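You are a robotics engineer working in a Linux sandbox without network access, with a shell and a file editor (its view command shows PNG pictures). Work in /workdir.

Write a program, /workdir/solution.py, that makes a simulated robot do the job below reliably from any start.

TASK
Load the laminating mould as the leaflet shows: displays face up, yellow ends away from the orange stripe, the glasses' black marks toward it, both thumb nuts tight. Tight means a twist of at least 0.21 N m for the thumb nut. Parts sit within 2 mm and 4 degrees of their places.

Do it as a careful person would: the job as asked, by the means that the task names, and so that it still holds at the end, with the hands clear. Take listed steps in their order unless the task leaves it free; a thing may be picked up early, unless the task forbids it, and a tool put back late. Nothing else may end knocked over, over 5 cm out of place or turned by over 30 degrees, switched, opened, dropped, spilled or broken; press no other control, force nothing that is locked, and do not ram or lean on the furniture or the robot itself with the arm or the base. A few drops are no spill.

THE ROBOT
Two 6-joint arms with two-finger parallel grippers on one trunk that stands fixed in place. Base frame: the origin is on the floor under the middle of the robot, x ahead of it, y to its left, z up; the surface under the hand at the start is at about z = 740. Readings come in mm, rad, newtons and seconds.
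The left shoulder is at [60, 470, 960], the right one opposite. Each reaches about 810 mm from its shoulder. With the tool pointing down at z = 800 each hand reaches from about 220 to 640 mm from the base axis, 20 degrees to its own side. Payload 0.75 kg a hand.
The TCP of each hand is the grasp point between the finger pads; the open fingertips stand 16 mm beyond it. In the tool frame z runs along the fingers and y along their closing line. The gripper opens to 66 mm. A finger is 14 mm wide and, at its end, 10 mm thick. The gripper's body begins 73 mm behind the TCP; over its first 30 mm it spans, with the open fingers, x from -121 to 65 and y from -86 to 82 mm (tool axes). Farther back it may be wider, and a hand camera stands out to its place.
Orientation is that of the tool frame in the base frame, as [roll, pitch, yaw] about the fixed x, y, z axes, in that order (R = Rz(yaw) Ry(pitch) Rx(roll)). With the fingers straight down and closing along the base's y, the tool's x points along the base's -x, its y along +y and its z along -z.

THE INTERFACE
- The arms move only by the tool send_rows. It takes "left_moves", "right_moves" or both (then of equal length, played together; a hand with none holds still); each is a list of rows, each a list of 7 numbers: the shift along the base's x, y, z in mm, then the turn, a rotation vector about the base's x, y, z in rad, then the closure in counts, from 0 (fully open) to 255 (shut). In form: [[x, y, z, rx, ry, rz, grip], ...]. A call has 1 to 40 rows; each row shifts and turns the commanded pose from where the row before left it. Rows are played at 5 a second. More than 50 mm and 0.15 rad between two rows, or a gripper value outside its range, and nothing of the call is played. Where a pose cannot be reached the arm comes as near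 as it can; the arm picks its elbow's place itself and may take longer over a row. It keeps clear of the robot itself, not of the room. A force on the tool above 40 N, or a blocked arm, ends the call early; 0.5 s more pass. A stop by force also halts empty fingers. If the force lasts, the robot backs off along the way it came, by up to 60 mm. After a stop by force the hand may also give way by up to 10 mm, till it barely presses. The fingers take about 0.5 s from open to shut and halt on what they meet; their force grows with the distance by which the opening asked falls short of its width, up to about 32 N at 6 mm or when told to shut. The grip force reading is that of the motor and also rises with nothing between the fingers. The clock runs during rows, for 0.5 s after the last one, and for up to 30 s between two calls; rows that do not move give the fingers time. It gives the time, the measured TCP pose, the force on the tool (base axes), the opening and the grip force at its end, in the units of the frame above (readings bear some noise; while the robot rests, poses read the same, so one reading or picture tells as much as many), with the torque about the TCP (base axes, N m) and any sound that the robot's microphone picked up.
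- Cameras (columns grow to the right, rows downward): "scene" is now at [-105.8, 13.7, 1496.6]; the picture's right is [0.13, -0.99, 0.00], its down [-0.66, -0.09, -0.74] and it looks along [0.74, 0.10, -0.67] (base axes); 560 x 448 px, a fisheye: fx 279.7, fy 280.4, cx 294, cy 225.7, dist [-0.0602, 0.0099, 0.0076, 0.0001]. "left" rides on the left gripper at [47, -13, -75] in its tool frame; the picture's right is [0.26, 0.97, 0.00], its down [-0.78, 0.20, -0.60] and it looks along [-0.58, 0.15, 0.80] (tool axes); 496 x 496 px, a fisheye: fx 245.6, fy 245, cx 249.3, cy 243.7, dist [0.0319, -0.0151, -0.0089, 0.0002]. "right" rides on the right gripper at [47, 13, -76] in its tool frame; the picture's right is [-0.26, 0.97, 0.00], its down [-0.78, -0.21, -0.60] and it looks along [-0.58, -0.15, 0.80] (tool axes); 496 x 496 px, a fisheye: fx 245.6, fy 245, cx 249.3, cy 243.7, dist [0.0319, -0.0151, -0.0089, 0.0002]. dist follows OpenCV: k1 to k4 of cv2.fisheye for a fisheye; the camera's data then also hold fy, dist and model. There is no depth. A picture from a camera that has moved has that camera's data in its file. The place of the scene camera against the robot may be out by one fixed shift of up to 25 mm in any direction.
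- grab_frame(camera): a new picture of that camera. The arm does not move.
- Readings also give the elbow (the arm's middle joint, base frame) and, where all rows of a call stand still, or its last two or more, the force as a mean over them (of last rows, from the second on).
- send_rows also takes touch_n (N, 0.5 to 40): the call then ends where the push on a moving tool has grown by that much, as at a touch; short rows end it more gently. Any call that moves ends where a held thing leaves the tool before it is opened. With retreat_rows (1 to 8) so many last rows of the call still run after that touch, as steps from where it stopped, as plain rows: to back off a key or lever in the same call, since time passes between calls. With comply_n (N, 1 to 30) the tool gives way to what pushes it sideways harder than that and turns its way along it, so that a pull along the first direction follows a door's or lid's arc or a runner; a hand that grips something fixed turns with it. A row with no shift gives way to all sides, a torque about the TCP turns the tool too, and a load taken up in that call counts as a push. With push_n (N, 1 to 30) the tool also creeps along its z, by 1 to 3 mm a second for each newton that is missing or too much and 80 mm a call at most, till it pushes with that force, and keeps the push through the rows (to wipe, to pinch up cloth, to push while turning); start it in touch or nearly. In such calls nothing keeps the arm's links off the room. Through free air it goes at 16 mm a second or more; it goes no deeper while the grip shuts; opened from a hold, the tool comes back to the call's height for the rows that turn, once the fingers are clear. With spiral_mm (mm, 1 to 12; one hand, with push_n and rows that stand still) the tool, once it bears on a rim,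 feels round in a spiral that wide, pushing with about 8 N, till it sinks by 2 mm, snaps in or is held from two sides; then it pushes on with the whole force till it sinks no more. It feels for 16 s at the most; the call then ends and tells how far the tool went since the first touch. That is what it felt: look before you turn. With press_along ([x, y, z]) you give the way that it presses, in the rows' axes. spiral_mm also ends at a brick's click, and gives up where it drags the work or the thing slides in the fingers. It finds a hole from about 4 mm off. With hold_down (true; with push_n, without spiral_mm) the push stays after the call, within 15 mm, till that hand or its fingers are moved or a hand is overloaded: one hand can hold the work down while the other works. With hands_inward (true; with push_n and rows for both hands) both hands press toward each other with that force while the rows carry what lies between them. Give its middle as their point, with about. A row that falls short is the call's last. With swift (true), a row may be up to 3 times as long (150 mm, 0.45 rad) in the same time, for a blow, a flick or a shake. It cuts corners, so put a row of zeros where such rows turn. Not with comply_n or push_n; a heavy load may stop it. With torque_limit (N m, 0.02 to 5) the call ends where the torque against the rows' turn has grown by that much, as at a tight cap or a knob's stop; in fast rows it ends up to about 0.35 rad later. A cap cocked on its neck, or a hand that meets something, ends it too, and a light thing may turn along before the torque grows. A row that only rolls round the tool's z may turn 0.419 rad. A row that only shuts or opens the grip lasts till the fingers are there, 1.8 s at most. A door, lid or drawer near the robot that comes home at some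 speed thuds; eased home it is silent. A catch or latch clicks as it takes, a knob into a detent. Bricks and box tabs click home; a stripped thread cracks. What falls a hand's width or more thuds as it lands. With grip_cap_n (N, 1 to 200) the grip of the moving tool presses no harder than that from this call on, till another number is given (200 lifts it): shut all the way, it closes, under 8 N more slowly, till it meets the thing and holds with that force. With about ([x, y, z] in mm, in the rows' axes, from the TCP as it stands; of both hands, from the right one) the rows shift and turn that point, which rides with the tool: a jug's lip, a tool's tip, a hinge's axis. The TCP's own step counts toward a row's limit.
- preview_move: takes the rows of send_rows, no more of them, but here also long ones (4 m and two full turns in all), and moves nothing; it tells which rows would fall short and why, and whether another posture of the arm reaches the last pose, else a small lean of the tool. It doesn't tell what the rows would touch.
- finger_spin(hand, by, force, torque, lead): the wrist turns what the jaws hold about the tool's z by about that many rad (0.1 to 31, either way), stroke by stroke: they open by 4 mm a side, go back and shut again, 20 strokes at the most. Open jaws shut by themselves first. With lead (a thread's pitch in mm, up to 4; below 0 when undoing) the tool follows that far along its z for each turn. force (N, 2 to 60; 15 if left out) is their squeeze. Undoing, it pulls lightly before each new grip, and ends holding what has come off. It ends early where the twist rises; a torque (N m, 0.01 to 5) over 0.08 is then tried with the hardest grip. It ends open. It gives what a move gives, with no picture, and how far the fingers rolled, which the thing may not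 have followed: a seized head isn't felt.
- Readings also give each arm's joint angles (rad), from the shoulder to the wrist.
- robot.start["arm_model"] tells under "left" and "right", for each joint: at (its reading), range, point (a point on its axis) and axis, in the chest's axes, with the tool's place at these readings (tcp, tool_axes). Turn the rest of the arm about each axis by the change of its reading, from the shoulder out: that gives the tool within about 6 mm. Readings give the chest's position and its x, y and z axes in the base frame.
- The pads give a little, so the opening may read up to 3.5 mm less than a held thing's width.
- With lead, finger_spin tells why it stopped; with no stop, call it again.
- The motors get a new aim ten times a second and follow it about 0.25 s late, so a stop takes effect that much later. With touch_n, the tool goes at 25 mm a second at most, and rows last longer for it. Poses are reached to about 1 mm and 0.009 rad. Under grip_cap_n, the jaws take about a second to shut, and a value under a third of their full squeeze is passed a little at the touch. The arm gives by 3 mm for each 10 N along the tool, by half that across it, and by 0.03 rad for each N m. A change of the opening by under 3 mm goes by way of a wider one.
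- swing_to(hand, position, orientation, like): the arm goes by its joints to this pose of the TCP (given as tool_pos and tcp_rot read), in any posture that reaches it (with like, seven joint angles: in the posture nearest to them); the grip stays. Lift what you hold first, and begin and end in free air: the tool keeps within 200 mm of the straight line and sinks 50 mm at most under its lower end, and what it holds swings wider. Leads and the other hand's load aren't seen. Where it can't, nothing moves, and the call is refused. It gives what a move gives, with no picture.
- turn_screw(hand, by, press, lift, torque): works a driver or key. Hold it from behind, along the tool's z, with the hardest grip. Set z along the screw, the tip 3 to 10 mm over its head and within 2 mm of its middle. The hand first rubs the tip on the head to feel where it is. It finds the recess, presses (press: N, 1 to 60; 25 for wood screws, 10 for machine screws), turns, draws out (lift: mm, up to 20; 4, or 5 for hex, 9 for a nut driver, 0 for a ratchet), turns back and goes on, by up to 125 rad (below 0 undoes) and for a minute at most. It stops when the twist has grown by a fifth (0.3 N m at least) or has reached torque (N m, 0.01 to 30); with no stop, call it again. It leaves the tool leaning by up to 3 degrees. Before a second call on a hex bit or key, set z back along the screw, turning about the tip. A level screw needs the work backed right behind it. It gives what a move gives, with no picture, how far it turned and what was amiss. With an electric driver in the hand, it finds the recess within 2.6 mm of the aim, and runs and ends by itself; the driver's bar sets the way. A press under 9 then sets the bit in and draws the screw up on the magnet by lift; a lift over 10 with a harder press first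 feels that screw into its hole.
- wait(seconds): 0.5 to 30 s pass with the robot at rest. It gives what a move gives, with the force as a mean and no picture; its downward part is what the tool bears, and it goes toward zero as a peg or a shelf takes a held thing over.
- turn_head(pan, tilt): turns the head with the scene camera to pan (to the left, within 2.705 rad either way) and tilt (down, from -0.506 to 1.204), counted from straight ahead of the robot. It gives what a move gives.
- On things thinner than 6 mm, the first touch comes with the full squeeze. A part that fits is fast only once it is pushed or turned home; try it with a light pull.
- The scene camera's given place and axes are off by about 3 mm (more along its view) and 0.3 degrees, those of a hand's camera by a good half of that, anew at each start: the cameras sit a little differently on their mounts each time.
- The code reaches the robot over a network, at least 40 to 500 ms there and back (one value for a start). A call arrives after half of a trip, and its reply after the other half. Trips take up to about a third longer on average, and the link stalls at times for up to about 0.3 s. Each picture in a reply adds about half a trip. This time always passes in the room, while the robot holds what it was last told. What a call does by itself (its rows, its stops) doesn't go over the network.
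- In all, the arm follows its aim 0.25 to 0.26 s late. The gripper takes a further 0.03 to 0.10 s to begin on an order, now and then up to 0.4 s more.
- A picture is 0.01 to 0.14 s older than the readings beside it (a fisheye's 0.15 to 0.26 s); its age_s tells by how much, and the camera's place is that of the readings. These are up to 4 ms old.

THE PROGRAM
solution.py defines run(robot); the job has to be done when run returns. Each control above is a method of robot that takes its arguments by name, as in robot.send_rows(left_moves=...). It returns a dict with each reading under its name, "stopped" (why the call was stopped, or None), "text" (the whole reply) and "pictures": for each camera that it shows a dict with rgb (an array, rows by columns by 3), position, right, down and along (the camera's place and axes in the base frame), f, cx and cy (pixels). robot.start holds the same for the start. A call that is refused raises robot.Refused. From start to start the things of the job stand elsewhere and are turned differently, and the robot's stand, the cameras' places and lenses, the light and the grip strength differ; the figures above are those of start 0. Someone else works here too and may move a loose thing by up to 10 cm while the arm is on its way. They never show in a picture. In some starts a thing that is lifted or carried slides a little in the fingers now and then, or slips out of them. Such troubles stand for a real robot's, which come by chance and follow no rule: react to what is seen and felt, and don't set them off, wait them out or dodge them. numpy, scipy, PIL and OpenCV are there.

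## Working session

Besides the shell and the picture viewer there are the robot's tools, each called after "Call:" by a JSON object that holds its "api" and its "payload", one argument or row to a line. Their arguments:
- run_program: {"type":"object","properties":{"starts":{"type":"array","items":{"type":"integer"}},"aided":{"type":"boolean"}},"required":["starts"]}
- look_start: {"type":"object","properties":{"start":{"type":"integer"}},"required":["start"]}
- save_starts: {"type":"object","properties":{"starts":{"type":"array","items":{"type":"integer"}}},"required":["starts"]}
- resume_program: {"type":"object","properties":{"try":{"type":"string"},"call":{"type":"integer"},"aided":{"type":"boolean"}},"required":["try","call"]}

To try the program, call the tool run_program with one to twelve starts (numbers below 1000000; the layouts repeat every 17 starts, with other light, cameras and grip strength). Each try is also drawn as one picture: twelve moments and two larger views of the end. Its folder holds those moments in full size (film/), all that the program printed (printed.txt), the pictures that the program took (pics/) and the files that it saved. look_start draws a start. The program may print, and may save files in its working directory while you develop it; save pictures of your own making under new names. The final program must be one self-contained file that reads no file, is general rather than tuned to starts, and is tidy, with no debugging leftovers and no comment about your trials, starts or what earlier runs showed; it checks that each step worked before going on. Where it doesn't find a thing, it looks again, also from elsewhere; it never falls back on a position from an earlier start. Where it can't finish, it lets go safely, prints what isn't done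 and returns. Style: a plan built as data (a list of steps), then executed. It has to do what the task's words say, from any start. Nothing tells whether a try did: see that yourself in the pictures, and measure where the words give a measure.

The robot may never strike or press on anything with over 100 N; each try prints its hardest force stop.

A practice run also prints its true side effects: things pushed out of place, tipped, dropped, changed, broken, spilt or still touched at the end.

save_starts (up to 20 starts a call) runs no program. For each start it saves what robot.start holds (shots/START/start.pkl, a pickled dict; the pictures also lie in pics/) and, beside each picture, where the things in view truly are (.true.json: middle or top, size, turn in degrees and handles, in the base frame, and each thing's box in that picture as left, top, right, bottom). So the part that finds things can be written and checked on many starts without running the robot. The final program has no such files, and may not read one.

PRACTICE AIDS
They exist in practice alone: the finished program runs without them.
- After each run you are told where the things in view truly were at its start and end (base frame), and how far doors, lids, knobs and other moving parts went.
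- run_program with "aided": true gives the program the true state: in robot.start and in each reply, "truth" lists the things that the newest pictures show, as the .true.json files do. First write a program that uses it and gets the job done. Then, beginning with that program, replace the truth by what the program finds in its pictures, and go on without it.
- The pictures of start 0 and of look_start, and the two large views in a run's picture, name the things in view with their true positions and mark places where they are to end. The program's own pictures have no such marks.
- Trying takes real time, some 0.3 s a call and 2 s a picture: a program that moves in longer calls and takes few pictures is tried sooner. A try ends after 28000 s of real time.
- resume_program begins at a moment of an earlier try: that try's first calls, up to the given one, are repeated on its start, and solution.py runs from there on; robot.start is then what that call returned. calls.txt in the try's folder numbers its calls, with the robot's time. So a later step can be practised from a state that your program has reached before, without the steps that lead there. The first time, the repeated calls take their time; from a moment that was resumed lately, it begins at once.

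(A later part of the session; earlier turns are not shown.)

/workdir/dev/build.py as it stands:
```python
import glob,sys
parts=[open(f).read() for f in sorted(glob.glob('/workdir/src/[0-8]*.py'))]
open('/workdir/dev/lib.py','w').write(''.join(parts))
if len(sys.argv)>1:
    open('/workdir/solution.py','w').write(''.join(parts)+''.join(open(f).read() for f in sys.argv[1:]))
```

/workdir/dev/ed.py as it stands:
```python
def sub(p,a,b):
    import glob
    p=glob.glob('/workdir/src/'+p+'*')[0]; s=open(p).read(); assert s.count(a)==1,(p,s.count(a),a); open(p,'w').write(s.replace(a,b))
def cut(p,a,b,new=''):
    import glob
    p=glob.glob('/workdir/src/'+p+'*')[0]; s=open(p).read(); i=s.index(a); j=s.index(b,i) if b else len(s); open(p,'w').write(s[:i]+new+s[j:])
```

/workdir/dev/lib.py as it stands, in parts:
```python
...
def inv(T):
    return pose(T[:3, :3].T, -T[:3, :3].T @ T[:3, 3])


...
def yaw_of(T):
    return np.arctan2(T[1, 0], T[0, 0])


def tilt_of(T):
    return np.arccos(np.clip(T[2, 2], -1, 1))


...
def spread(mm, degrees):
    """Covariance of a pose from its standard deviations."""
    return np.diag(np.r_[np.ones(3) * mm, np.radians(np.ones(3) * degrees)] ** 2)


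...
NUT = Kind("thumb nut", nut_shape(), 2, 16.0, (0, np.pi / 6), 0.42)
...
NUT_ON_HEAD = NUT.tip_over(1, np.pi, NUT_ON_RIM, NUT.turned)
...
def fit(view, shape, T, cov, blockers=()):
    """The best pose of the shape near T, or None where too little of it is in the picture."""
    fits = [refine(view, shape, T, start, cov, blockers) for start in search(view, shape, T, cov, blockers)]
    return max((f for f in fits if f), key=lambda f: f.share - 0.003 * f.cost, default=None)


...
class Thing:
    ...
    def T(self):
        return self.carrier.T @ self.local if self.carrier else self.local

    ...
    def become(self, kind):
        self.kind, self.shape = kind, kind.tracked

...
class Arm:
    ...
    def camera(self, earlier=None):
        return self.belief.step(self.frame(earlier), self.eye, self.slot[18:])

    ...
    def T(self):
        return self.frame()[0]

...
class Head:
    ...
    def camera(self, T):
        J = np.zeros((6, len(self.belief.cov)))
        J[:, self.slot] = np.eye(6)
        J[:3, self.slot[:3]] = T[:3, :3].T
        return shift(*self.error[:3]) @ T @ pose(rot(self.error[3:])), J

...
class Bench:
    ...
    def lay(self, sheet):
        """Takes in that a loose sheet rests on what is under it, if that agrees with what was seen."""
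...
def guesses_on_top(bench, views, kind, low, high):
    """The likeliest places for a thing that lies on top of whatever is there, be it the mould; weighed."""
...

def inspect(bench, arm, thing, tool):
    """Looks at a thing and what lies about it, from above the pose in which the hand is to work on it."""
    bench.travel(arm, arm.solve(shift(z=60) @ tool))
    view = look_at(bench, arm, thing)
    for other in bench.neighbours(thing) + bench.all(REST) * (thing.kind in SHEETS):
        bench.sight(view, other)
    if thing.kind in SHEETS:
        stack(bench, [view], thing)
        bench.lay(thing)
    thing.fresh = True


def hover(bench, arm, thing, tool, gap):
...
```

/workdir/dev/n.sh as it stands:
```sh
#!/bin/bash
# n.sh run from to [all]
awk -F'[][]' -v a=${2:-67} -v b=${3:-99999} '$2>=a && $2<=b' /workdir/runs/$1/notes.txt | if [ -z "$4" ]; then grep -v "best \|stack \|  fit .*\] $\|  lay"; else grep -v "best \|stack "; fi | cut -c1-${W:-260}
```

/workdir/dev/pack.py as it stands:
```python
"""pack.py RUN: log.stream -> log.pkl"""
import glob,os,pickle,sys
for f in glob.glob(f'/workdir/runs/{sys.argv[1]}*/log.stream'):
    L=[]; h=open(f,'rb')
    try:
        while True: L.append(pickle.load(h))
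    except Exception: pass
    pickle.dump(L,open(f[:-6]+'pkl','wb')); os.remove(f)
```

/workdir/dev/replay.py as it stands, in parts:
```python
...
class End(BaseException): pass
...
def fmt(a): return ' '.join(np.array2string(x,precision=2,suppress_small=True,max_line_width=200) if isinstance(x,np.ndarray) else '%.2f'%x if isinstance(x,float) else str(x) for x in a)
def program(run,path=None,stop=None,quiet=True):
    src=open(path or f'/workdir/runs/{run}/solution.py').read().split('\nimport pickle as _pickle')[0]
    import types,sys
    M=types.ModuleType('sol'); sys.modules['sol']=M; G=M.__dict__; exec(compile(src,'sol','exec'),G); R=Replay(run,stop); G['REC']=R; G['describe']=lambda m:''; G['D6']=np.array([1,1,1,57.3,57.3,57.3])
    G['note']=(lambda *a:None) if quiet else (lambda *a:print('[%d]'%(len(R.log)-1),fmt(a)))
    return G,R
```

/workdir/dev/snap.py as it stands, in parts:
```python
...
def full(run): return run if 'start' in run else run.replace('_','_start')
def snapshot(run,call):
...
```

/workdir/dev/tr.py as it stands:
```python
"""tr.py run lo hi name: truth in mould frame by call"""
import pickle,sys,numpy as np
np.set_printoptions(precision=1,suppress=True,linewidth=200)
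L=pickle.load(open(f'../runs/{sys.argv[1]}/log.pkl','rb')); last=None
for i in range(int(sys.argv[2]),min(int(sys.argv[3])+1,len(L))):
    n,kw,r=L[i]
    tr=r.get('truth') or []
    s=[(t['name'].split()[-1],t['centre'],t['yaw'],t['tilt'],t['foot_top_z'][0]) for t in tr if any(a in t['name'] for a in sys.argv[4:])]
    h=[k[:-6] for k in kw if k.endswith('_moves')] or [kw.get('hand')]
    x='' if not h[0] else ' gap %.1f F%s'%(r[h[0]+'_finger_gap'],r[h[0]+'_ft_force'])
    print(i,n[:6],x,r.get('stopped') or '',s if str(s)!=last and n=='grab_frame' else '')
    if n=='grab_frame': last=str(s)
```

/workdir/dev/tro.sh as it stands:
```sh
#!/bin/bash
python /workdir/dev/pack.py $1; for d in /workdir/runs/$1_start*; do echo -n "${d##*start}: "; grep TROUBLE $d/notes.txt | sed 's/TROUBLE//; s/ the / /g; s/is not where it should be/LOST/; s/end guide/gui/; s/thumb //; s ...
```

```bash
cd /workdir/dev && export OMP_NUM_THREADS=1 OPENBLAS_NUM_THREADS=1 && cat > /tmp/p.py <<'EOF'
from ed import *
sub('80','''def inspect(bench, arm, thing, tool):''','''def which_way_up(view, nut):
    """A thumb nut on its head looks much like an upright one; a close picture tells which it is."""
    def share(kind):
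        found = fit(view, kind.shape, inv(view.camera()[0]) @ nut.T, spread([1.5, 1.5, 1], [0.5, 0.5, 5]))
        return (found.share if found else 0) + 0.03 * (kind is nut.kind)

    return max((NUT, NUT_ON_HEAD), key=share)


def inspect(bench, arm, thing, tool):''')
sub('80','''        bench.lay(thing)
    thing.fresh = True''','''        bench.lay(thing)
    if thing.kind in (NUT, NUT_ON_HEAD):
        thing.become(which_way_up(view, thing))
    thing.fresh = True''')
EOF
PYTHONPATH=. python /tmp/p.py && python build.py rec.py && cat rec.py && ./tro.sh 023 | cut -c1-260
```

```text
import pickle as _pickle, time as _time, traceback as _tb
D6=np.array([1,1,1,57.3,57.3,57.3])
def describe(m):
    t=m.thing; s=t.kind.name.split()[-1][:3]+'(%d,%d,%.1f)'%tuple(t.T[:3,3]-[0,0,740])+m.arm.hand[0].upper()+('*' if t.fresh else '')+('H' if t.carrier is m.arm else '')
    if isinstance(m,Shove): d=(t.T@m.to); return s+' SHOVE%.1f[%d,%d] l%.2f p%d,%d'%(m.risk,*(d[:2,3]-t.T[:2,3]),np.arcsin((t.T@m.tools[0])[2,0]),*apply(m.tools[0],[0,0,TIP])[:2])
    H=m.hold.after; lean=np.arcsin(H[2,0]); sk=np.degrees(norm(between(m.hold.before,H)[3:])); p=apply(H,[0,0,TIP])
    return s+' %.1f/%.1f'%(m.hold.risk,m.risk)+(' l%.2f'%lean if abs(lean)>.01 else '')+(' s%d'%sk if sk>1 else '')+(' r%.2f'%H[2,1] if abs(H[2,1])>.01 else '')+' p%d,%d,%d'%tuple(p)+(' >' if not m.final else ' =')+'(%d,%d,%d)'%tuple(m.to[:3,3]-[0,0,740])
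class _Rec:
    def __init__(s,robot): s.robot=robot; s.start=robot.start; s.Refused=robot.Refused; s.old=[]; s.resume(); s.log=[('start',{},s.start)]
    done=0; recent=[]
    def flush(s):
        with open('log.stream','ab') as f:
            for e in s.log[s.done:]: _pickle.dump(e,f)
        s.done=len(s.log); s.log[:-1]=[None]*(len(s.log)-1)
    def resume(s):
        if s.start['time']>1:
            run,call=open('/workdir/dev/resume.txt').read().split()
            s.old=_pickle.load(open(f'/workdir/runs/{run}/log.pkl','rb'))[:int(call)+1]; s.start=s.old[0][2]
    def __getattr__(s,name):
        def call(**kw):
            if len(s.log)<len(s.old):
                e=s.old[len(s.log)]; assert e[0]==name and set(e[1])==set(kw),('diverged',len(s.log),name,e[0]); s.log.append(e); return e[2]
            s.flush(); r=getattr(s.robot,name)(**kw); s.log.append((name,kw,r)); s.recent=(s.recent+[r.get('truth') or []]*(name=='grab_frame'))[-4:]
            if r.get('stopped') or 'out of reach' in r.get('text','') or 'sound' in r.get('text',''): note('!!',name,r.get('stopped'),[l for l in r['text'].split('\n') if 'reach' in l or 'sound' in l])
            return r
        return call
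_run=run
_notes=open('notes.txt','w')
REC=None
def note(*a):
    _notes.write('[%d] '%(len(REC.log)-1)+' '.join(np.array2string(x,precision=2,suppress_small=True,max_line_width=200) if isinstance(x,np.ndarray) else '%.2f'%x if isinstance(x,(float,np.floating)) else str(x) for x in a)+'\n'); _notes.flush()
_sight=Bench.sight
def _sight2(s,view,thing,least=0.5):
    out=_sight(s,view,thing,least); e=REC.log[-1]
    if e[0]=='grab_frame' and view.rgb is np.asarray(e[2]['pictures'][e[1]['camera']]['rgb']):
        e[2].update(cam=view.camera()[0],things=[(t.kind.name,t.T) for t in s.things if t.kind is not BOARD])
    return out
Bench.sight=_sight2
def run(robot):
    global REC
    REC=_Rec(robot)
    try: _run(REC)
    except Exception: print(_tb.format_exc()[-900:])
    finally: REC.flush(); import resource; note('END cpu',_time.process_time(),'rss',resource.getrusage(0).ru_maxrss//1024)
40: [243] display LOST;[408] nut LOST;

41: 3x[389] nut is not seen in hand;[396] nut LOST;

43: [172] pad unseated;[180] pad LOST;[223] display LOST;[331] miss glass;[374] hand does not get to plate;

44: [186] pad unseated;

46: [76] gui LOST;[271] miss display;[300] display LOST;2x[397] plate LOST;9x[481] a plate is not to be found;

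47: 3x[204] display unseated;[336] miss glass;[357] glass LOST;

48: [239] display unseated;[290] display LOST;[319] miss display;[444] mould LOST;[496] plate did not go in;

49: [245] display LOST;

50: 11x[121] a gui is not to be found;

59: 
```

```bash
cd /workdir/dev && export OMP_NUM_THREADS=1 OPENBLAS_NUM_THREADS=1 && cat snap.py && W=135 ./n.sh 023_start46 385 432 | head -50; python tr.py 023_start46 385 432 plate | head -30
```

```text
"""snap.py RUN call[,call]: replays and stores the Bench as it is when that call is about to be made; load(run,call) gives it under lib."""
import pickle,sys,numpy as np,functools
from replay import *
NAMES='BOARD REST MOULD GUIDE PAD DISPLAY GLASS PLATE NUT'.split()
def full(run): return run if 'start' in run else run.replace('_','_start')
def snapshot(run,call):
    import lib
    class U(pickle.Unpickler):
        def find_class(s,m,n): return super().find_class('lib' if m=='sol' else m,n)
        def persistent_load(s,p):
            if p[0]=='robot': return None
            k=getattr(lib,p[1]); return k if p[0]=='kind' else k.shape if p[0]=='shape' else k.tracked
    if not hasattr(lib,'note'): lib.note=lambda *a:None
    lib.D6=np.array([1,1,1,57.3,57.3,57.3])
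    exec(open('rec.py').read().split('class _Rec')[0],lib.__dict__)
    return U(open(f'/workdir/cache/s_{full(run)}_{call}.pkl','rb')).load()
if __name__=='__main__':
    run=full(sys.argv[1]); calls=sorted(map(int,sys.argv[2].split(',')))
    G,R=program(run,stop=calls[-1]+1); box=[]
    init=G['Bench'].__init__
    def i2(s,r): box.append(s); init(s,r)
    G['Bench'].__init__=i2
    class P(pickle.Pickler):
        def persistent_id(s,o):
            if isinstance(o,(Replay,Tap)): return ('robot',)
            for n in NAMES:
                k=G[n]
                if o is k: return ('kind',n)
                if o is k.shape: return ('shape',n)
                if o is k.tracked: return ('tracked',n)
    if len(sys.argv)>3:
        def d2(bench,views,kinds,low=None,high=None,_d=G['discover']):
            if len(R.log)>=calls[0]:
                bench.views=views,low,high; P(open(f'/workdir/cache/s_{run}_{calls[0]}.pkl','wb')).dump(bench); print('saved views',len(R.log)); raise End()
            return _d(bench,views,kinds,*([low,high] if low is not None else []))
        G['discover']=d2; R.stop=len(R.full)
    class Tap:
        start=R.start; Refused=R.Refused
        def __getattr__(s,name):
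            def call(**kw):
                if len(R.log) in calls and len(sys.argv)<4:
                    P(open(f'/workdir/cache/s_{run}_{len(R.log)}.pkl','wb')).dump(box[0]); print('saved',len(R.log))
                return getattr(R,name)(**kw)
            return call
    try: G['run'](Tap())
    except End: pass
[386] seat glass [ 0.23 -0.19  1.1   0.13 -0.27 -0.05] [0.35 1.37]
[386] MOVE pla(336,324,-0.1)L 0.0/0.2 p0,0,17 =(365,29,31)
[389] MOVE pla(335,324,-0.2)L* 0.0/0.2 p0,0,17 =(365,29,31)
[392] settled 0.69
[393] down 0 [ 1.41 -0.03 -0.18  0.07  0.47 -0.32] [0.7, -0.7, -2.7]
[394] closed 19.60 32.60 [ 1.4   0.04 -0.18 -0.14  0.42 -0.15]
[396] in hand 19.60 [-0.04 -1.98  0.14 -0.46 -0.13 -0.24] 0.00
[396] MOVE pla(335,324,33.7)LH 0.0/0.2 p0,1,16 =(365,29,31)
[397] !! send_rows stopped in row 9 (left hand): the held thing left the tool; the commanded pose is now the measured one []
[397] TROUBLE the press plate is not where it should be
[407] on top [0.82 0.36 0.3 ] [346.86 303.47 739.97]
[407] MOVE pla(346,303,-0.0)L 0.0/0.2 p0,0,17 =(365,29,31)
[409] MOVE pla(346,303,-0.1)L* 0.0/0.2 p0,0,17 =(365,29,31)
[415] settled 0.84
[416] down 0 [ 0.93  0.44  1.52 -0.29  0.31  0.28] [0.8, -0.7, -2.3]
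[417] closed 19.70 33.50 [-0.34  0.    1.7  -0.14 -0.12  0.28]
[419]   fit press plate share 0.88 sup 916 cost 51.68 [ -0.1    1.66 -15.58   0.05   0.09   0.07] BAD
[419] in hand 19.70 [ -0.1    1.67 -15.53   0.05   0.09   0.07] 0.00
[419] MOVE pla(341,306,16.4)LH 0.0/0.2 p0,-1,32 =(365,29,31)
[420] !! send_rows stopped in row 40 (left hand): the held thing left the tool; the commanded pose is now the measured one []
[420] TROUBLE the press plate is not where it should be
[424]   fit mould share 0.25 sup 222 cost 1.34 [ 0.17  0.65  0.27  0.12  0.01 -0.12] BAD
[426]   fit mould share 0.34 sup 320 cost 1.75 [ 0.67 -0.68 -0.86  0.01  0.09 -0.06] BAD
[430] on top [] None
[432]   fit mould share 0.48 sup 352 cost 6.16 [-0.31 -1.41  1.38 -0.16  0.2   0.  ] BAD
385 send_r  gap 65.9 F[1.4, 1.5, -0.2]  
386 grab_f   [('plate', [335.0, 326.0, 759.0], -104.0, 0, 740.0)]
387 send_r  gap 65.9 F[0.8, 0.4, 1.9]  
388 send_r  gap 66.2 F[2.4, -0.8, -2.2]  
389 grab_f   
390 send_r  gap 66.2 F[1.8, -1.0, -1.3]  
391 grab_f   
392 send_r  gap 44.9 F[1.3, -0.6, -2.3]  
393 send_r  gap 40.4 F[0.7, -0.7, -2.7]  
394 send_r  gap 19.6 F[1.2, -0.6, 0.1]  
395 send_r  gap 19.6 F[1.0, -0.2, -5.3]  
396 grab_f   [('plate', [335.0, 327.0, 793.0], -104.0, 0, 774.0)]
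397 send_r  gap 0.0 F[4.1, -2.5, -2.3] stopped in row 9 (left hand): the held thing left the tool; the commanded pose is now the measured one 
398 send_r  gap 66.0 F[0.5, 0.9, 0.1]  
399 send_r  gap 66.0 F[0.4, -1.6, -0.2]  
400 send_r  gap 66.0 F[2.0, -0.9, 0.8]  
401 grab_f   [('plate', [346.0, 306.0, 759.0], -101.0, 0, 740.0)]
402 send_r  gap 66.0 F[-1.0, 1.8, -0.8]  
403 grab_f   
404 send_r  gap 66.0 F[1.8, -0.5, 1.9]  
405 turn_h   
406 wait   
407 grab_f   
408 send_r  gap 66.0 F[1.7, -1.4, -0.3]  
409 grab_f   
410 send_r  gap 66.0 F[-2.2, 2.0, 0.7]  
411 send_r  gap 66.0 F[-2.4, 1.1, 0.1]  
412 grab_f   
413 send_r  gap 40.2 F[-0.5, 0.7, 0.3]  
414 send_r  gap 40.2 F[2.4, -0.8, -0.5]  
```

```bash
cd /workdir/dev && export OMP_NUM_THREADS=1 OPENBLAS_NUM_THREADS=1 && ls ../cache | tr '\n' ' ' | cut -c1-1500; cat sv.py; cat replay.py | head -40; python v2.py 023_46:421-430 raw
```

```text
0.pkl 1.pkl 10.pkl 11.pkl 12.pkl 13.pkl 15.pkl 16.pkl 2.pkl 3.pkl 4.pkl 5.pkl 6.pkl 7.pkl 8.pkl 9.pkl f0.pkl f1.pkl f10.pkl f11.pkl f12.pkl f13.pkl f15.pkl f16.pkl f2.pkl f3.pkl f4.pkl f5.pkl f6.pkl f7.pkl f8.pkl f9.pkl s_020_start17_1.pkl s_020_start17_644.pkl s_020_start19_1.pkl s_020_start20_1.pkl s_020_start20_165.pkl s_020_start21_1.pkl s_020_start21_110.pkl s_020_start22_1.pkl s_020_start22_184.pkl s_020_start22_196.pkl s_020_start23_1.pkl s_020_start23_345.pkl s_020_start23_389.pkl s_020_start23_425.pkl s_020_start24_1.pkl s_020_start24_343.pkl s_020_start25_1.pkl s_020_start25_335.pkl s_020_start25_352.pkl s_020_start25_425.pkl s_021_start18_1.pkl s_021_start26_1.pkl s_021_start26_200.pkl s_021_start27_1.pkl s_021_start28_1.pkl s_021_start29_1.pkl s_021_start29_204.pkl s_021_start29_206.pkl s_021_start32_1.pkl s_021_start32_228.pkl s_021_start33_1.pkl s_021_start33_203.pkl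 s_021_start33_340.pkl s_021_start34_1.pkl s_021_start39_1.pkl s_021_start42_1.pkl s_023_start40_1.pkl s_023_start41_1.pkl s_023_start43_1.pkl s_023_start44_1.pkl s_023_start46_1.pkl s_023_start47_1.pkl s_023_start48_1.pkl s_023_start49_1.pkl s_023_start50_1.pkl s_023_start59_1.pkl src_023 
"""sv.py RUN...: stores the bench and views just before the guides are sought (call 1 in the cache name)"""
import pickle,sys,numpy as np
from replay import *
from snap import NAMES,full
for run in sys.argv[1:]:
    run=full(run)
    G,R=program(run); 
    class P(pickle.Pickler):
        def persistent_id(s,o):
            if isinstance(o,Replay): return ('robot',)
            for n in NAMES:
                k=G[n]
                if o is k: return ('kind',n)
                if o is k.shape: return ('shape',n)
                if hasattr(k,'tracked') and o is k.tracked: return ('tracked',n)
    def d2(bench,views,kinds,*a,_d=G['discover']):
        if G['BOARD'] in kinds and len(views)>1:
            truth={}
            for n,kw,r in R.log:
                for x in r.get('truth',[]): truth[(x['name'],tuple(np.round(x['centre'])))]=x
            for v in views: v.known_ridges={}
            for a in bench.arms: a.reply=None
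            bench.views=views; bench.truth=list(truth.values()); P(open(f'/workdir/cache/s_{run}_1.pkl','wb')).dump(bench); print('saved views',run,len(R.log),len(truth)); raise End()
        return _d(bench,views,kinds,*a)
    G['discover']=d2
    try: G['run'](R)
    except End: pass
    del G,R
"""usage: from replay import *; S=load_solution(path); S['_run'](Replay(run))"""
import pickle,glob,numpy as np
class End(BaseException): pass
class Replay:
    Refused=type('Refused',(Exception,),{})
    def __init__(s,run,stop=None,strict=True):
        s.full=pickle.load(open(f'/workdir/runs/{run}/log.pkl','rb')); s.start=s.full[0][2]; s.log=s.full[:1]; s.stop=stop or len(s.full); s.strict=strict
    def __getattr__(s,name):
        def call(**kw):
            n=len(s.log)
            if n>=s.stop: raise End()
            e=s.full[n]
            if s.strict and (e[0]!=name or set(kw)!=set(e[1])): print('diverged at',n,name,list(kw),e[0],list(e[1])); raise End()
            s.log.append(e); return e[2]
        return call
def fmt(a): return ' '.join(np.array2string(x,precision=2,suppress_small=True,max_line_width=200) if isinstance(x,np.ndarray) else '%.2f'%x if isinstance(x,float) else str(x) for x in a)
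def program(run,path=None,stop=None,quiet=True):
    src=open(path or f'/workdir/runs/{run}/solution.py').read().split('\nimport pickle as _pickle')[0]
    import types,sys
    M=types.ModuleType('sol'); sys.modules['sol']=M; G=M.__dict__; exec(compile(src,'sol','exec'),G); R=Replay(run,stop); G['REC']=R; G['describe']=lambda m:''; G['D6']=np.array([1,1,1,57.3,57.3,57.3])
    G['note']=(lambda *a:None) if quiet else (lambda *a:print('[%d]'%(len(R.log)-1),fmt(a)))
    return G,R
```

View /workdir/pics/a.png

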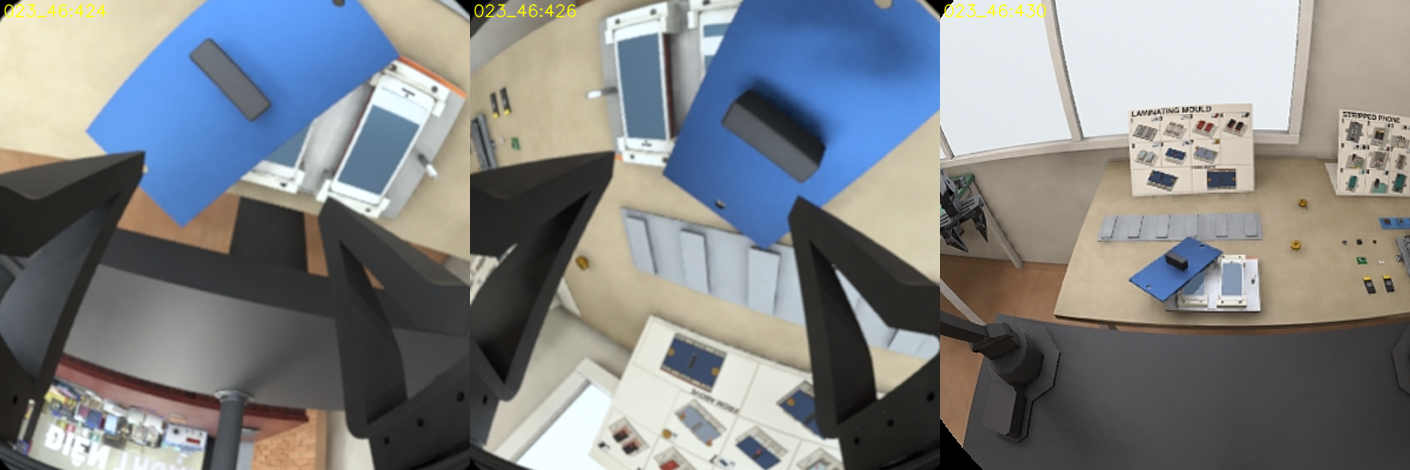

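```bash
cd /workdir/dev && export OMP_NUM_THREADS=1 OPENBLAS_NUM_THREADS=1 && cat > so.py <<'EOF'
"""so.py RUN CALL: stores bench and views at the first discover_on_top at/after CALL (cache name: that CALL)"""
import pickle,sys,numpy as np
from replay import *
from snap import full
run=full(sys.argv[1]); call=int(sys.argv[2])
G,R=program(run)
NAMES=[n for n,k in G.items() if isinstance(k,G['Kind'])]
class P(pickle.Pickler):
    def persistent_id(s,o):
        if isinstance(o,Replay): return ('robot',)
        for n in NAMES:
            k=G[n]
            if o is k: return ('kind',n)
            if o is k.shape: return ('shape',n)
            if 'tracked' in k.__dict__ and o is k.tracked: return ('tracked',n)
def d2(bench,views,kind,low,high,_d=G['discover_on_top']):
    if len(R.log)>=call:
        for v in views: v.known_ridges={}
        bench.views=views,kind,low,high; P(open(f'/workdir/cache/s_{run}_{call}.pkl','wb')).dump(bench); print('saved',len(R.log)); raise End()
    return _d(bench,views,kind,low,high)
G['discover_on_top']=d2
try: G['run'](R)
except End: pass
EOF
time python so.py 023_46 425 && cat > t65.py <<'EOF'
import sys,time; from lib import *; import lib; from snap import snapshot
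from replay import fmt
b=snapshot(sys.argv[1],int(sys.argv[2])); views,kind,low,high=b.views; b.lenience=0
for t in b.things: t.become(t.kind)
t0=time.time()
for st in kind.stances:
  for g in sorted(guesses_on_top(b,views,st,low,high),key=lambda g:-g.score)[:4]: print(kind.stances.index(st),fmt([g.score,g.T[:3,3],np.degrees(yaw_of(g.T)),np.degrees(tilt_of(g.T))]))
print(time.time()-t0)
EOF
python t65.py 023_46 425; python tr.py 023_start46 424 426 plate
```

```text
saved 431
0 0.81 [386.59 122.54 787.01] 143.75 14.60
0 0.32 [306.63 116.64 781.74] 54.36 12.95
0 0.27 [368.75  75.48 785.88] 91.72 6.49
0 0.22 [403.75  54.48 784.84] 66.90 5.59
0.6637275218963623
424 grab_f   [('plate', [391.0, 124.0, 807.0], 144.0, 15, 755.0)]
425 send_r  gap 66.2 F[1.7, -2.6, 0.2]  
426 grab_f   
real	1m35.032s
user	1m34.615s
sys	0m1.296s
```

```bash
cd /workdir/dev && export OMP_NUM_THREADS=1 OPENBLAS_NUM_THREADS=1 && W=135 ./n.sh 023_start43 158 182 | head -34; python tr.py 023_start43 160 182 pad | grep grab | cut -c1-150; W=135 ./n.sh 023_start44 176 200 | head -24;  python tr.py 023_start44 176 200 pad | grep grab | cut -c1-150
```

```text
[158] closed 57.70 8.20 [ 0.71 -1.3   1.79  0.34  0.18  0.17]
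[160] in hand 57.70 [-0.22  0.26  0.09 -0.05 -0.16  0.34] 0.00
[160] MOVE pad(578,443,16.4)LH 0.0/0.3 p0,0,0 =(323,74,24)
[163] settled 0.49
[165] lowered 8 [ 1.06  1.29  1.5   0.38 -0.22 -0.02] 1.70 2.01 [0.5, 1.1, 6.2]
[168] seat pad [-0.01  0.78  2.85  4.65 -0.19 -0.41] [1.25 8.  ]
[170] seat pad [ 0.04  0.71  3.12  4.61 -0.38 -0.33] [1.1  8.31]
[172] seat pad [ 0.25  0.63  3.22  4.56 -0.28 -0.35] [0.99 8.31]
[172] TROUBLE the pad is not seated
[172] MOVE pad(324,74,27.5)L 0.0/0.0 p0,0,0 =(323,74,24)
[174] MOVE pad(324,74,27.6)L* 0.0/0.0 p0,0,0 =(323,74,24)
[177] settled 0.49
[178] down 5.00 [-0.03  1.28  6.33 -0.17 -0.26 -0.14] [0.2, 0.1, 0.8]
[179] closed 57.20 8.50 [ 0.76  0.96  6.72 -0.25 -0.3   0.02]
[180] !! send_rows stopped in row 7 (left hand): the held thing left the tool; the commanded pose is now the measured one []
[180] TROUBLE the pad is not where it should be
160 grab_f   [('pad', [587.0, 440.0, 761.0], -142.0, 3, 755.0), ('pad', [588.0, 271.0, 751.0], -126.0, 8, 740.0)]
162 grab_f   [('pad', [329.0, 73.0, 786.0], 90.0, 1, 784.0), ('pad', [588.0, 271.0, 751.0], -126.0, 8, 740.0)]
165 grab_f   [('pad', [331.0, 72.0, 776.0], 90.0, 0, 774.0), ('pad', [588.0, 271.0, 751.0], -126.0, 8, 740.0)]
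168 grab_f   [('pad', [330.0, 73.0, 770.0], 90.0, 4, 764.0), ('pad', [588.0, 271.0, 751.0], -126.0, 8, 740.0)]
170 grab_f   
172 grab_f   
174 grab_f   
176 grab_f   
[177] settled 2.26
[179] lowered 8 [ 0.5  -1.33  1.69 -0.11 -0.02  0.24] 1.62 1.81 [-2.8, 6.2, 1.4]
[182] seat pad [ 0.31 -1.36  3.35 -5.09  0.15 -0.36] [1.88 8.97]
[184] seat pad [ 0.23 -1.27  3.72 -4.85  0.16 -0.33] [1.74 9.07]
[186] seat pad [ 0.28 -1.66  3.48 -4.78  0.03 -0.36] [2.13 8.71]
[186] TROUBLE the pad is not seated
[186] MOVE pad(362,-11,27.6)R 0.0/0.0 p0,0,0 =(360,-11,24)
[189] MOVE pad(362,-11,27.6)R* 0.0/0.0 p0,0,0 =(360,-11,24)
[192] settled 0.75
[193] down 5.00 [ 0.79 -0.14  5.03 -0.04  0.07 -0.2 ] [-0.5, 0.0, 2.3]
[194] closed 57.60 7.80 [ 0.92 -0.87  5.56  0.11  0.06  0.  ]
[196] in hand 57.60 [-0.03 -0.51  5.75  0.24 -0.26 -0.02] 0.00
[196] MOVE pad(359,-13,50.6)RH 0.0/0.0 p0,0,0 =(360,-11,24)
[200] settled 0.60
179 grab_f   [('pad', [354.0, 83.0, 766.0], 93.0, 0, 764.0), ('pad', [361.0, -13.0, 776.0], 94.0, 0, 774.0)]
182 grab_f   [('pad', [354.0, 83.0, 766.0], 93.0, 0, 764.0), ('pad', [360.0, -13.0, 771.0], 93.0, 5, 763.0)]
184 grab_f   
186 grab_f   
189 grab_f   
191 grab_f   
196 grab_f   [('pad', [354.0, 83.0, 766.0], 93.0, 0, 764.0), ('pad', [358.0, -16.0, 793.0], 93.0, 4, 786.0)]
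198 grab_f   [('pad', [354.0, 83.0, 766.0], 93.0, 0, 764.0), ('pad', [359.0, -15.0, 787.0], 93.0, 1, 784.0)]
```

```bash
cd /workdir/dev && export OMP_NUM_THREADS=1 OPENBLAS_NUM_THREADS=1 && W=135 ./n.sh 023_start47 190 290 | grep -E "lowered|seat|TROUBLE|in hand" | head -40; python tr.py 023_start47 190 290 display | grep "grab_f   \[" | cut -c1-150 | head -24
```

```text
[192] lowered 5 [ 1.41  2.38  1.51  0.65 -0.57  0.07] 2.84 2.45 [-0.6, 0.6, 4.4]
[197] lowered 5 [-0.09  0.15 -0.75 -0.96 -0.06  0.1 ] 0.27 0.33 [0.7, -1.4, 2.0]
[200] seat display [-0.   -1.03  2.56 -1.55 -0.44  0.15] [1.14 4.43]
[202] seat display [ 0.04 -0.91  2.29 -2.06 -0.85  0.05] [0.98 4.88]
[204] seat display [ 0.04 -0.9   2.19 -2.23 -0.73  0.04] [0.97 4.92]
[204] TROUBLE the display is not seated
[215] in hand 57.50 [-0.16  0.6   5.69 -0.19  1.22 -0.02] 6.52
[221] lowered 6.69 [ 0.53  0.46  1.23  2.46 -0.69  0.13] 0.89 4.20 [-2.1, 4.0, 4.5]
[224] seat display [ 0.62  0.9   4.18  4.16 -0.23  0.26] [1.48 8.82]
[226] seat display [0.76 0.78 4.3  4.97 0.19 0.28] [1.54 9.81]
[228] seat display [0.79 0.59 4.62 5.28 0.08 0.23] [ 1.41 10.41]
[228] TROUBLE the display is not seated
[236] in hand 57.80 [-0.23 -0.26  5.33 -1.16 -0.28 -0.2 ] 6.50
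[241] lowered 5.99 [ 1.4   0.66  4.2   0.32 -0.62 -0.12] 1.69 4.84 [-2.1, 1.3, 8.5]
[244] lowered 5.99 [-0.82  0.48 -0.52  4.21 -0.03  0.09] 0.99 4.10 [0.7, -0.4, 2.1]
[247] seat display [-1.1   0.63  4.12  4.2   0.22 -0.01] [1.37 8.8 ]
[249] seat display [-0.83  0.24  4.54  4.58 -0.52  0.  ] [0.92 9.75]
[251] seat display [-0.68 -0.08  4.83  4.98 -0.37  0.04] [ 0.81 10.42]
[251] TROUBLE the display is not seated
[259] in hand 58.00 [-0.29  0.16  5.44 -1.05  0.31  0.2 ] 6.50
[265] lowered 6.11 [ 1.95  1.99  4.69  0.47 -0.47 -0.12] 2.91 5.39 [-1.7, 2.7, 9.4]
[269] lowered 6.11 [ 1.79  1.63  4.13  1.19 -1.31  0.05] 2.49 5.97 [-0.2, 1.4, 9.0]
[273] lowered 6.11 [-0.65 -0.56 -0.67 -0.94 -1.16  0.01] 0.86 0.85 [1.6, -1.1, 1.5]
[276] seat display [-0.67 -0.3  -0.21 -0.77  0.04  0.01] [0.74 0.65]
192 grab_f   [('display', [549.0, 4.0, 750.0], -97.0, 9, 744.0), ('display', [326.0, 117.0, 775.0], -88.0, 0, 774.0)]
197 grab_f   [('display', [549.0, 4.0, 750.0], -97.0, 9, 744.0), ('display', [324.0, 118.0, 773.0], -88.0, 2, 770.0)]
200 grab_f   [('display', [549.0, 4.0, 750.0], -97.0, 9, 744.0), ('display', [324.0, 118.0, 772.0], -88.0, 2, 768.0)]
215 grab_f   [('display', [549.0, 4.0, 750.0], -97.0, 9, 744.0), ('display', [323.0, 119.0, 791.0], -88.0, 2, 787.0)]
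217 grab_f   [('display', [549.0, 4.0, 750.0], -97.0, 9, 744.0), ('display', [322.0, 119.0, 784.0], -88.0, 1, 782.0)]
221 grab_f   [('display', [549.0, 4.0, 750.0], -97.0, 9, 744.0), ('display', [325.0, 118.0, 777.0], -88.0, 3, 772.0)]
224 grab_f   [('display', [549.0, 4.0, 750.0], -97.0, 9, 744.0), ('display', [325.0, 118.0, 774.0], -87.0, 5, 767.0)]
236 grab_f   [('display', [549.0, 4.0, 750.0], -97.0, 9, 744.0), ('display', [323.0, 119.0, 793.0], -87.0, 4, 788.0)]
238 grab_f   [('display', [549.0, 4.0, 750.0], -97.0, 9, 744.0), ('display', [325.0, 121.0, 784.0], -88.0, 0, 783.0)]
241 grab_f   [('display', [549.0, 4.0, 750.0], -97.0, 9, 744.0), ('display', [325.0, 118.0, 776.0], -88.0, 3, 772.0)]
244 grab_f   [('display', [549.0, 4.0, 750.0], -97.0, 9, 744.0), ('display', [324.0, 119.0, 774.0], -88.0, 5, 768.0)]
247 grab_f   [('display', [549.0, 4.0, 750.0], -97.0, 9, 744.0), ('display', [324.0, 119.0, 774.0], -88.0, 5, 767.0)]
259 grab_f   [('display', [549.0, 4.0, 750.0], -97.0, 9, 744.0), ('display', [324.0, 120.0, 793.0], -88.0, 4, 787.0)]
261 grab_f   [('display', [549.0, 4.0, 750.0], -97.0, 9, 744.0), ('display', [323.0, 118.0, 784.0], -87.0, 0, 783.0)]
265 grab_f   [('display', [549.0, 4.0, 750.0], -97.0, 9, 744.0), ('display', [326.0, 117.0, 780.0], -88.0, 1, 777.0)]
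269 grab_f   [('display', [549.0, 4.0, 750.0], -97.0, 9, 744.0), ('display', [326.0, 117.0, 779.0], -88.0, 3, 775.0)]
273 grab_f   [('display', [549.0, 4.0, 750.0], -97.0, 9, 744.0), ('display', [324.0, 119.0, 774.0], -88.0, 2, 771.0)]
276 grab_f   [('display', [549.0, 4.0, 750.0], -97.0, 9, 744.0), ('display', [324.0, 119.0, 769.0], -88.0, 0, 768.0)]
```

```bash
cd /workdir/dev && export OMP_NUM_THREADS=1 OPENBLAS_NUM_THREADS=1 && python tr.py 023_start47 190 290 pad | grep "grab_f   \[" | cut -c1-150 | head -14; python v2.py 023_47:204-224 raw
```

```text
192 grab_f   [('pad', [325.0, 118.0, 766.0], -88.0, 0, 764.0), ('pad', [328.0, 23.0, 766.0], 92.0, 0, 764.0)]
215 grab_f   [('pad', [324.0, 119.0, 785.0], -88.0, 0, 783.0), ('pad', [328.0, 23.0, 766.0], 92.0, 0, 764.0)]
217 grab_f   [('pad', [323.0, 119.0, 779.0], -88.0, 2, 774.0), ('pad', [328.0, 23.0, 766.0], 92.0, 0, 764.0)]
221 grab_f   [('pad', [326.0, 118.0, 771.0], -88.0, 5, 763.0), ('pad', [328.0, 23.0, 766.0], 92.0, 0, 764.0)]
224 grab_f   [('pad', [326.0, 118.0, 771.0], -88.0, 5, 764.0), ('pad', [328.0, 23.0, 766.0], 92.0, 0, 764.0)]
236 grab_f   [('pad', [324.0, 120.0, 790.0], -87.0, 4, 784.0), ('pad', [328.0, 23.0, 766.0], 92.0, 0, 764.0)]
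238 grab_f   [('pad', [326.0, 121.0, 781.0], -88.0, 0, 779.0), ('pad', [328.0, 23.0, 766.0], 92.0, 0, 764.0)]
241 grab_f   [('pad', [326.0, 118.0, 773.0], -88.0, 3, 768.0), ('pad', [328.0, 23.0, 766.0], 92.0, 0, 764.0)]
244 grab_f   [('pad', [325.0, 119.0, 771.0], -88.0, 5, 764.0), ('pad', [328.0, 23.0, 766.0], 92.0, 0, 764.0)]
247 grab_f   [('pad', [325.0, 119.0, 771.0], -88.0, 5, 763.0), ('pad', [328.0, 23.0, 766.0], 92.0, 0, 764.0)]
259 grab_f   [('pad', [325.0, 120.0, 790.0], -88.0, 4, 783.0), ('pad', [328.0, 23.0, 766.0], 92.0, 0, 764.0)]
261 grab_f   [('pad', [324.0, 118.0, 781.0], -88.0, 0, 779.0), ('pad', [328.0, 23.0, 766.0], 92.0, 0, 764.0)]
265 grab_f   [('pad', [327.0, 117.0, 777.0], -88.0, 1, 773.0), ('pad', [328.0, 23.0, 766.0], 92.0, 0, 764.0)]
269 grab_f   [('pad', [326.0, 117.0, 776.0], -88.0, 3, 771.0), ('pad', [328.0, 23.0, 766.0], 92.0, 0, 764.0)]
```

View /workdir/pics/a.png

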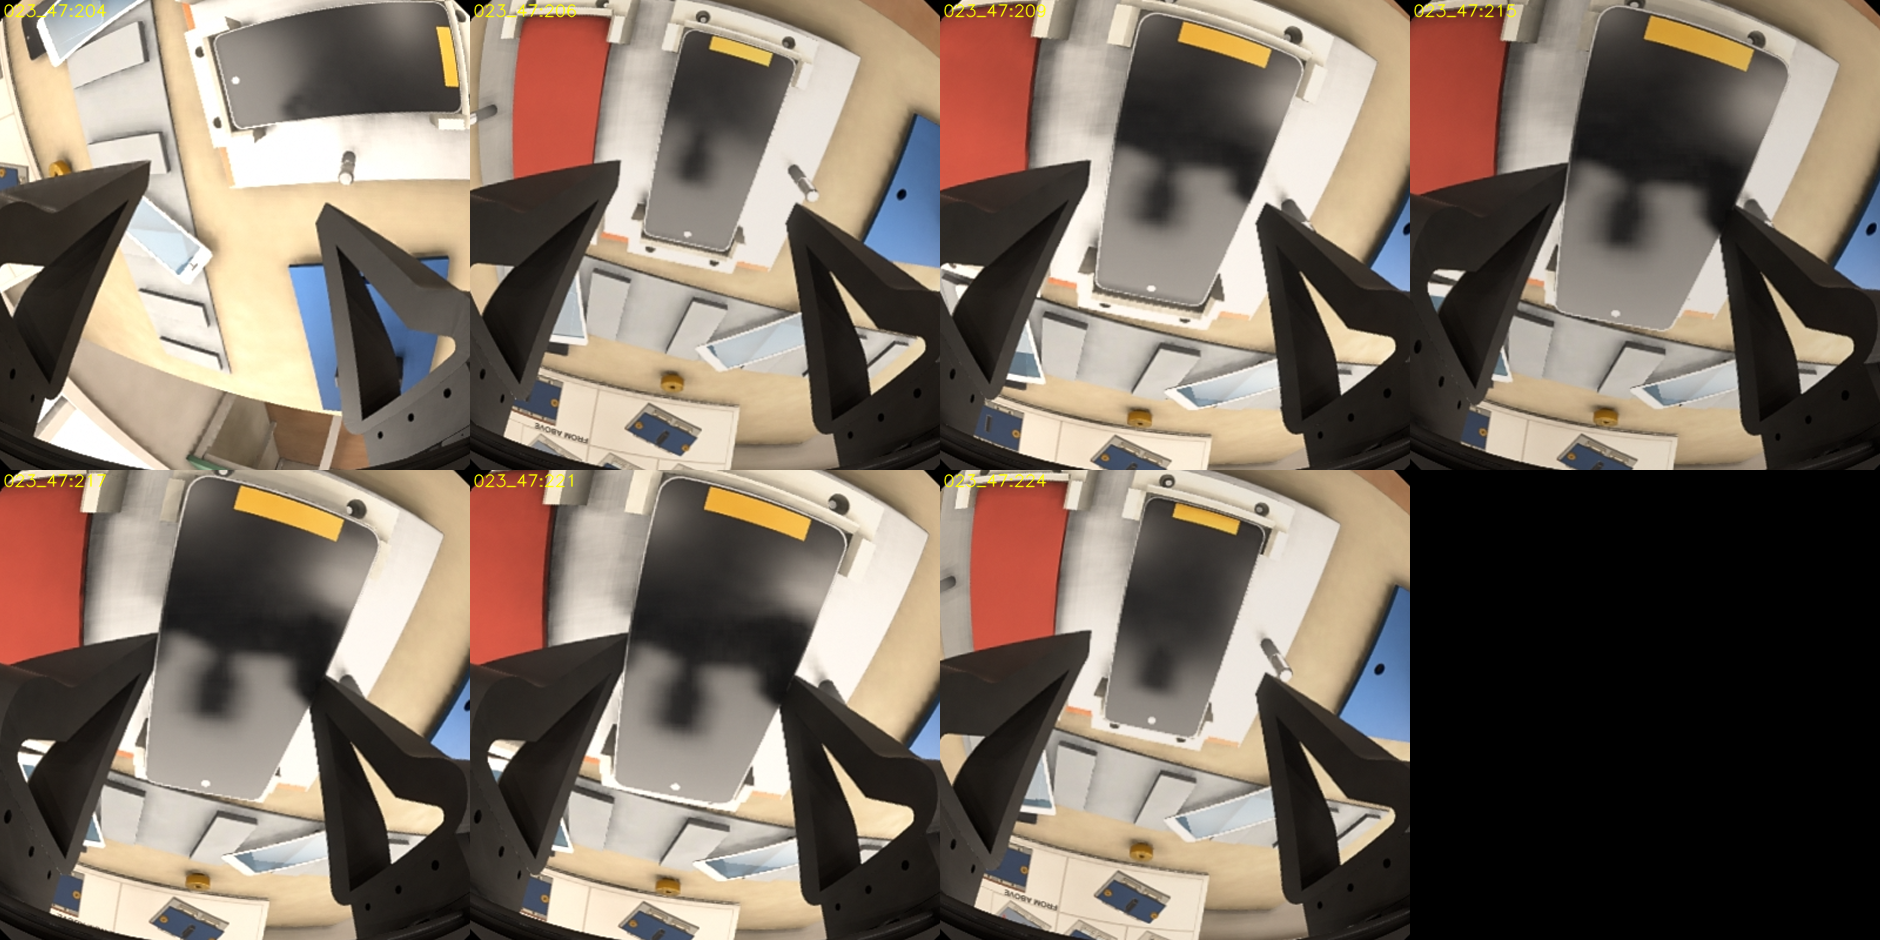

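```bash
cd /workdir/dev && export OMP_NUM_THREADS=1 OPENBLAS_NUM_THREADS=1 && W=150 ./n.sh 023_start48 436 520 | head -48; python tr.py 023_start48 436 520 plate mould | grep "grab_f   \[" | cut -c1-150 | head -24
```

```text
[437] settled 0.82
[439]   fit press plate share 0.84 sup 850 cost 103.45 [-0.46  5.68  0.87 10.38  1.06  0.29] BAD
[439] lowered 1 [-0.41 -3.86 11.07  9.52 -0.03  0.03] 5.61 21.26 [0.4, 0.4, 7.0]
[440] MOVE pla(394,-75,50.3)RH 0.0/2.0 l-0.20 r0.03 p0,-1,18 >(396,-76,35)
[442]   fit mould share 0.02 sup 1 cost 0.13 [-0.02 -0.25 -0.04 -0.01 -0.01  0.04] BAD
[442]   fit mould share 0.13 sup 27 cost 26.78 [23.52 -2.28 -1.57 -0.07 -0.12 -2.88] BAD
[444] TROUBLE the mould is not where it should be
[449] MOVE pla(259,-590,248.9)RH 0.0/2.2 l-0.21 r0.01 p0,-2,18 >(453,-368,0)
[452] settled 1.33
[454] lowered 1.50 [-0.18  0.56  0.39 -0.03 -0.16  0.28] 1.24 0.76 [0.6, 1.8, -0.5]
[458] MOVE pla(452,-367,0.0)R 0.0/0.2 p0,0,17 =(365,-77,31)
[460] MOVE pla(452,-367,0.1)R* 0.0/0.2 p0,0,17 =(365,-77,31)
[463] settled 1.06
[464] down 0 [-0.53  1.12 -0.52 -0.2   0.08  0.03] [-1.9, 0.5, -0.6]
[465] closed 19.60 33.50 [-0.48  0.47 -0.11 -0.14  0.06 -0.01]
[467] in hand 19.60 [ 0.55  0.29  0.68 -0.44  0.07  0.02] 0.00
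[467] MOVE pla(452,-368,32.5)RH 0.0/0.2 p0,0,16 =(365,-77,31)
[473] settled 3.08
[475] lowered 1 [-1.09 -0.68 14.81  3.65  0.06 -0.13] 1.68 18.86 [-4.1, -4.8, 17.6]
[478] settled 0.51
[480] lowered 1 [-2.65  2.15  7.53  1.17  0.31 -0.14] 3.65 9.42 [-1.4, 1.5, 5.7]
[482] settled 0.23
[484] lowered 1 [-0.54  0.69 14.86  0.31  0.19 -0.08] 1.02 15.58 [-3.7, -3.0, 20.5]
[485] settled 0.62
[487] lowered 1 [-2.41  2.12  6.97  1.65  0.56 -0.01] 3.24 9.88 [-0.9, 2.8, 6.4]
[489] settled 0.92
[491] lowered 1 [-2.26  1.9   7.36  1.5   0.52 -0.04] 3.02 10.04 [0.1, 2.2, 7.0]
[493] settled 0.64
[495] lowered 1 [-2.34  2.01  8.19  1.64  0.93 -0.16] 3.32 11.86 [0.6, 4.2, 7.2]
[496] TROUBLE the press plate did not go in
[496] MOVE pla(362,-78,54.5)RH 0.0/0.0 l-0.10 r-0.02 p0,0,17 =(362,-78,31)
[500] settled 0.92
[502] lowered 1 [ 1.68 -0.46  7.19 -1.77 -0.25 -0.14] 1.92 9.62 [-0.2, 1.7, 6.5]
[504] settled 0.47
[506] lowered 1 [-0.31 -0.11  1.37  0.35 -0.01 -0.08] 0.50 1.76 [1.2, -0.1, -1.7]
[510] seat press plate [-0.32 -0.42 -1.03  0.12  0.32  0.08] [ 0.7  -0.24]
[510] MOVE nut(362,-288,0.1)R 0.0/0.1 p0,0,6 =(363,-182,49)
[512] MOVE nut(362,-289,0.1)R* 0.0/0.1 p0,0,6 =(363,-182,49)
[517] settled 0.26
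[518] down 0 [ 1.   -0.85  0.55  0.24  0.19 -0.09] [-1.7, -1.6, -1.0]
[519] closed 28.20 12.70 [ 0.2   0.15  0.21  0.06  0.05 -0.09]
439 grab_f   [('mould', [369.0, -74.0, 766.0], -90.0, 0, 740.0), ('plate', [405.0, -74.0, 801.0], -90.0, 10, 772.0), ('leaflet', [824.0, -12.0, 873.0]
442 grab_f   [('mould', [369.0, -74.0, 766.0], -90.0, 0, 740.0), ('plate', [400.0, -73.0, 809.0], 0.0, 3, 783.0), ('leaflet', [824.0, -12.0, 873.0], -
444 grab_f   [('mould', [369.0, -74.0, 766.0], -90.0, 0, 740.0), ('plate', [398.0, -24.0, 830.0], 0.0, 2, 805.0), ('leaflet', [824.0, -12.0, 873.0], -
449 grab_f   [('mould', [369.0, -74.0, 766.0], -90.0, 0, 740.0), ('plate', [270.0, -592.0, 1009.0], -118.0, 13, 975.0)]
451 grab_f   [('mould', [369.0, -74.0, 766.0], -90.0, 0, 740.0), ('plate', [454.0, -366.0, 769.0], -148.0, 1, 749.0)]
454 grab_f   [('mould', [369.0, -74.0, 766.0], -90.0, 0, 740.0), ('plate', [457.0, -365.0, 760.0], -148.0, 0, 740.0)]
458 grab_f   [('mould', [369.0, -74.0, 766.0], -90.0, 0, 740.0), ('plate', [457.0, -365.0, 759.0], -148.0, 0, 740.0)]
467 grab_f   [('mould', [369.0, -74.0, 766.0], -90.0, 0, 740.0), ('plate', [457.0, -366.0, 791.0], -148.0, 0, 771.0)]
471 grab_f   [('mould', [369.0, -74.0, 766.0], -90.0, 0, 740.0), ('plate', [370.0, -76.0, 811.0], 90.0, 1, 790.0)]
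475 grab_f   [('mould', [369.0, -74.0, 766.0], -90.0, 0, 740.0), ('plate', [364.0, -73.0, 807.0], 90.0, 4, 784.0)]
480 grab_f   [('mould', [369.0, -74.0, 766.0], -90.0, 0, 740.0), ('plate', [367.0, -72.0, 800.0], 90.0, 4, 772.0)]
484 grab_f   [('mould', [369.0, -74.0, 766.0], -90.0, 0, 740.0), ('plate', [366.0, -73.0, 807.0], 90.0, 0, 788.0)]
487 grab_f   [('mould', [369.0, -74.0, 766.0], -90.0, 0, 740.0), ('plate', [367.0, -73.0, 800.0], 90.0, 4, 773.0)]
495 grab_f   [('mould', [369.0, -74.0, 766.0], -90.0, 0, 740.0), ('plate', [367.0, -74.0, 801.0], 90.0, 3, 775.0)]
499 grab_f   [('mould', [369.0, -74.0, 766.0], -90.0, 0, 740.0), ('plate', [365.0, -76.0, 817.0], -90.0, 2, 794.0)]
502 grab_f   [('mould', [369.0, -74.0, 766.0], -90.0, 0, 740.0), ('plate', [367.0, -73.0, 801.0], -90.0, 4, 774.0)]
506 grab_f   [('mould', [369.0, -74.0, 766.0], -90.0, 0, 740.0), ('plate', [368.0, -75.0, 794.0], -90.0, 0, 775.0)]
510 grab_f   [('mould', [369.0, -74.0, 766.0], -90.0, 0, 740.0), ('plate', [368.0, -74.0, 790.0], -90.0, 0, 771.0)]
```

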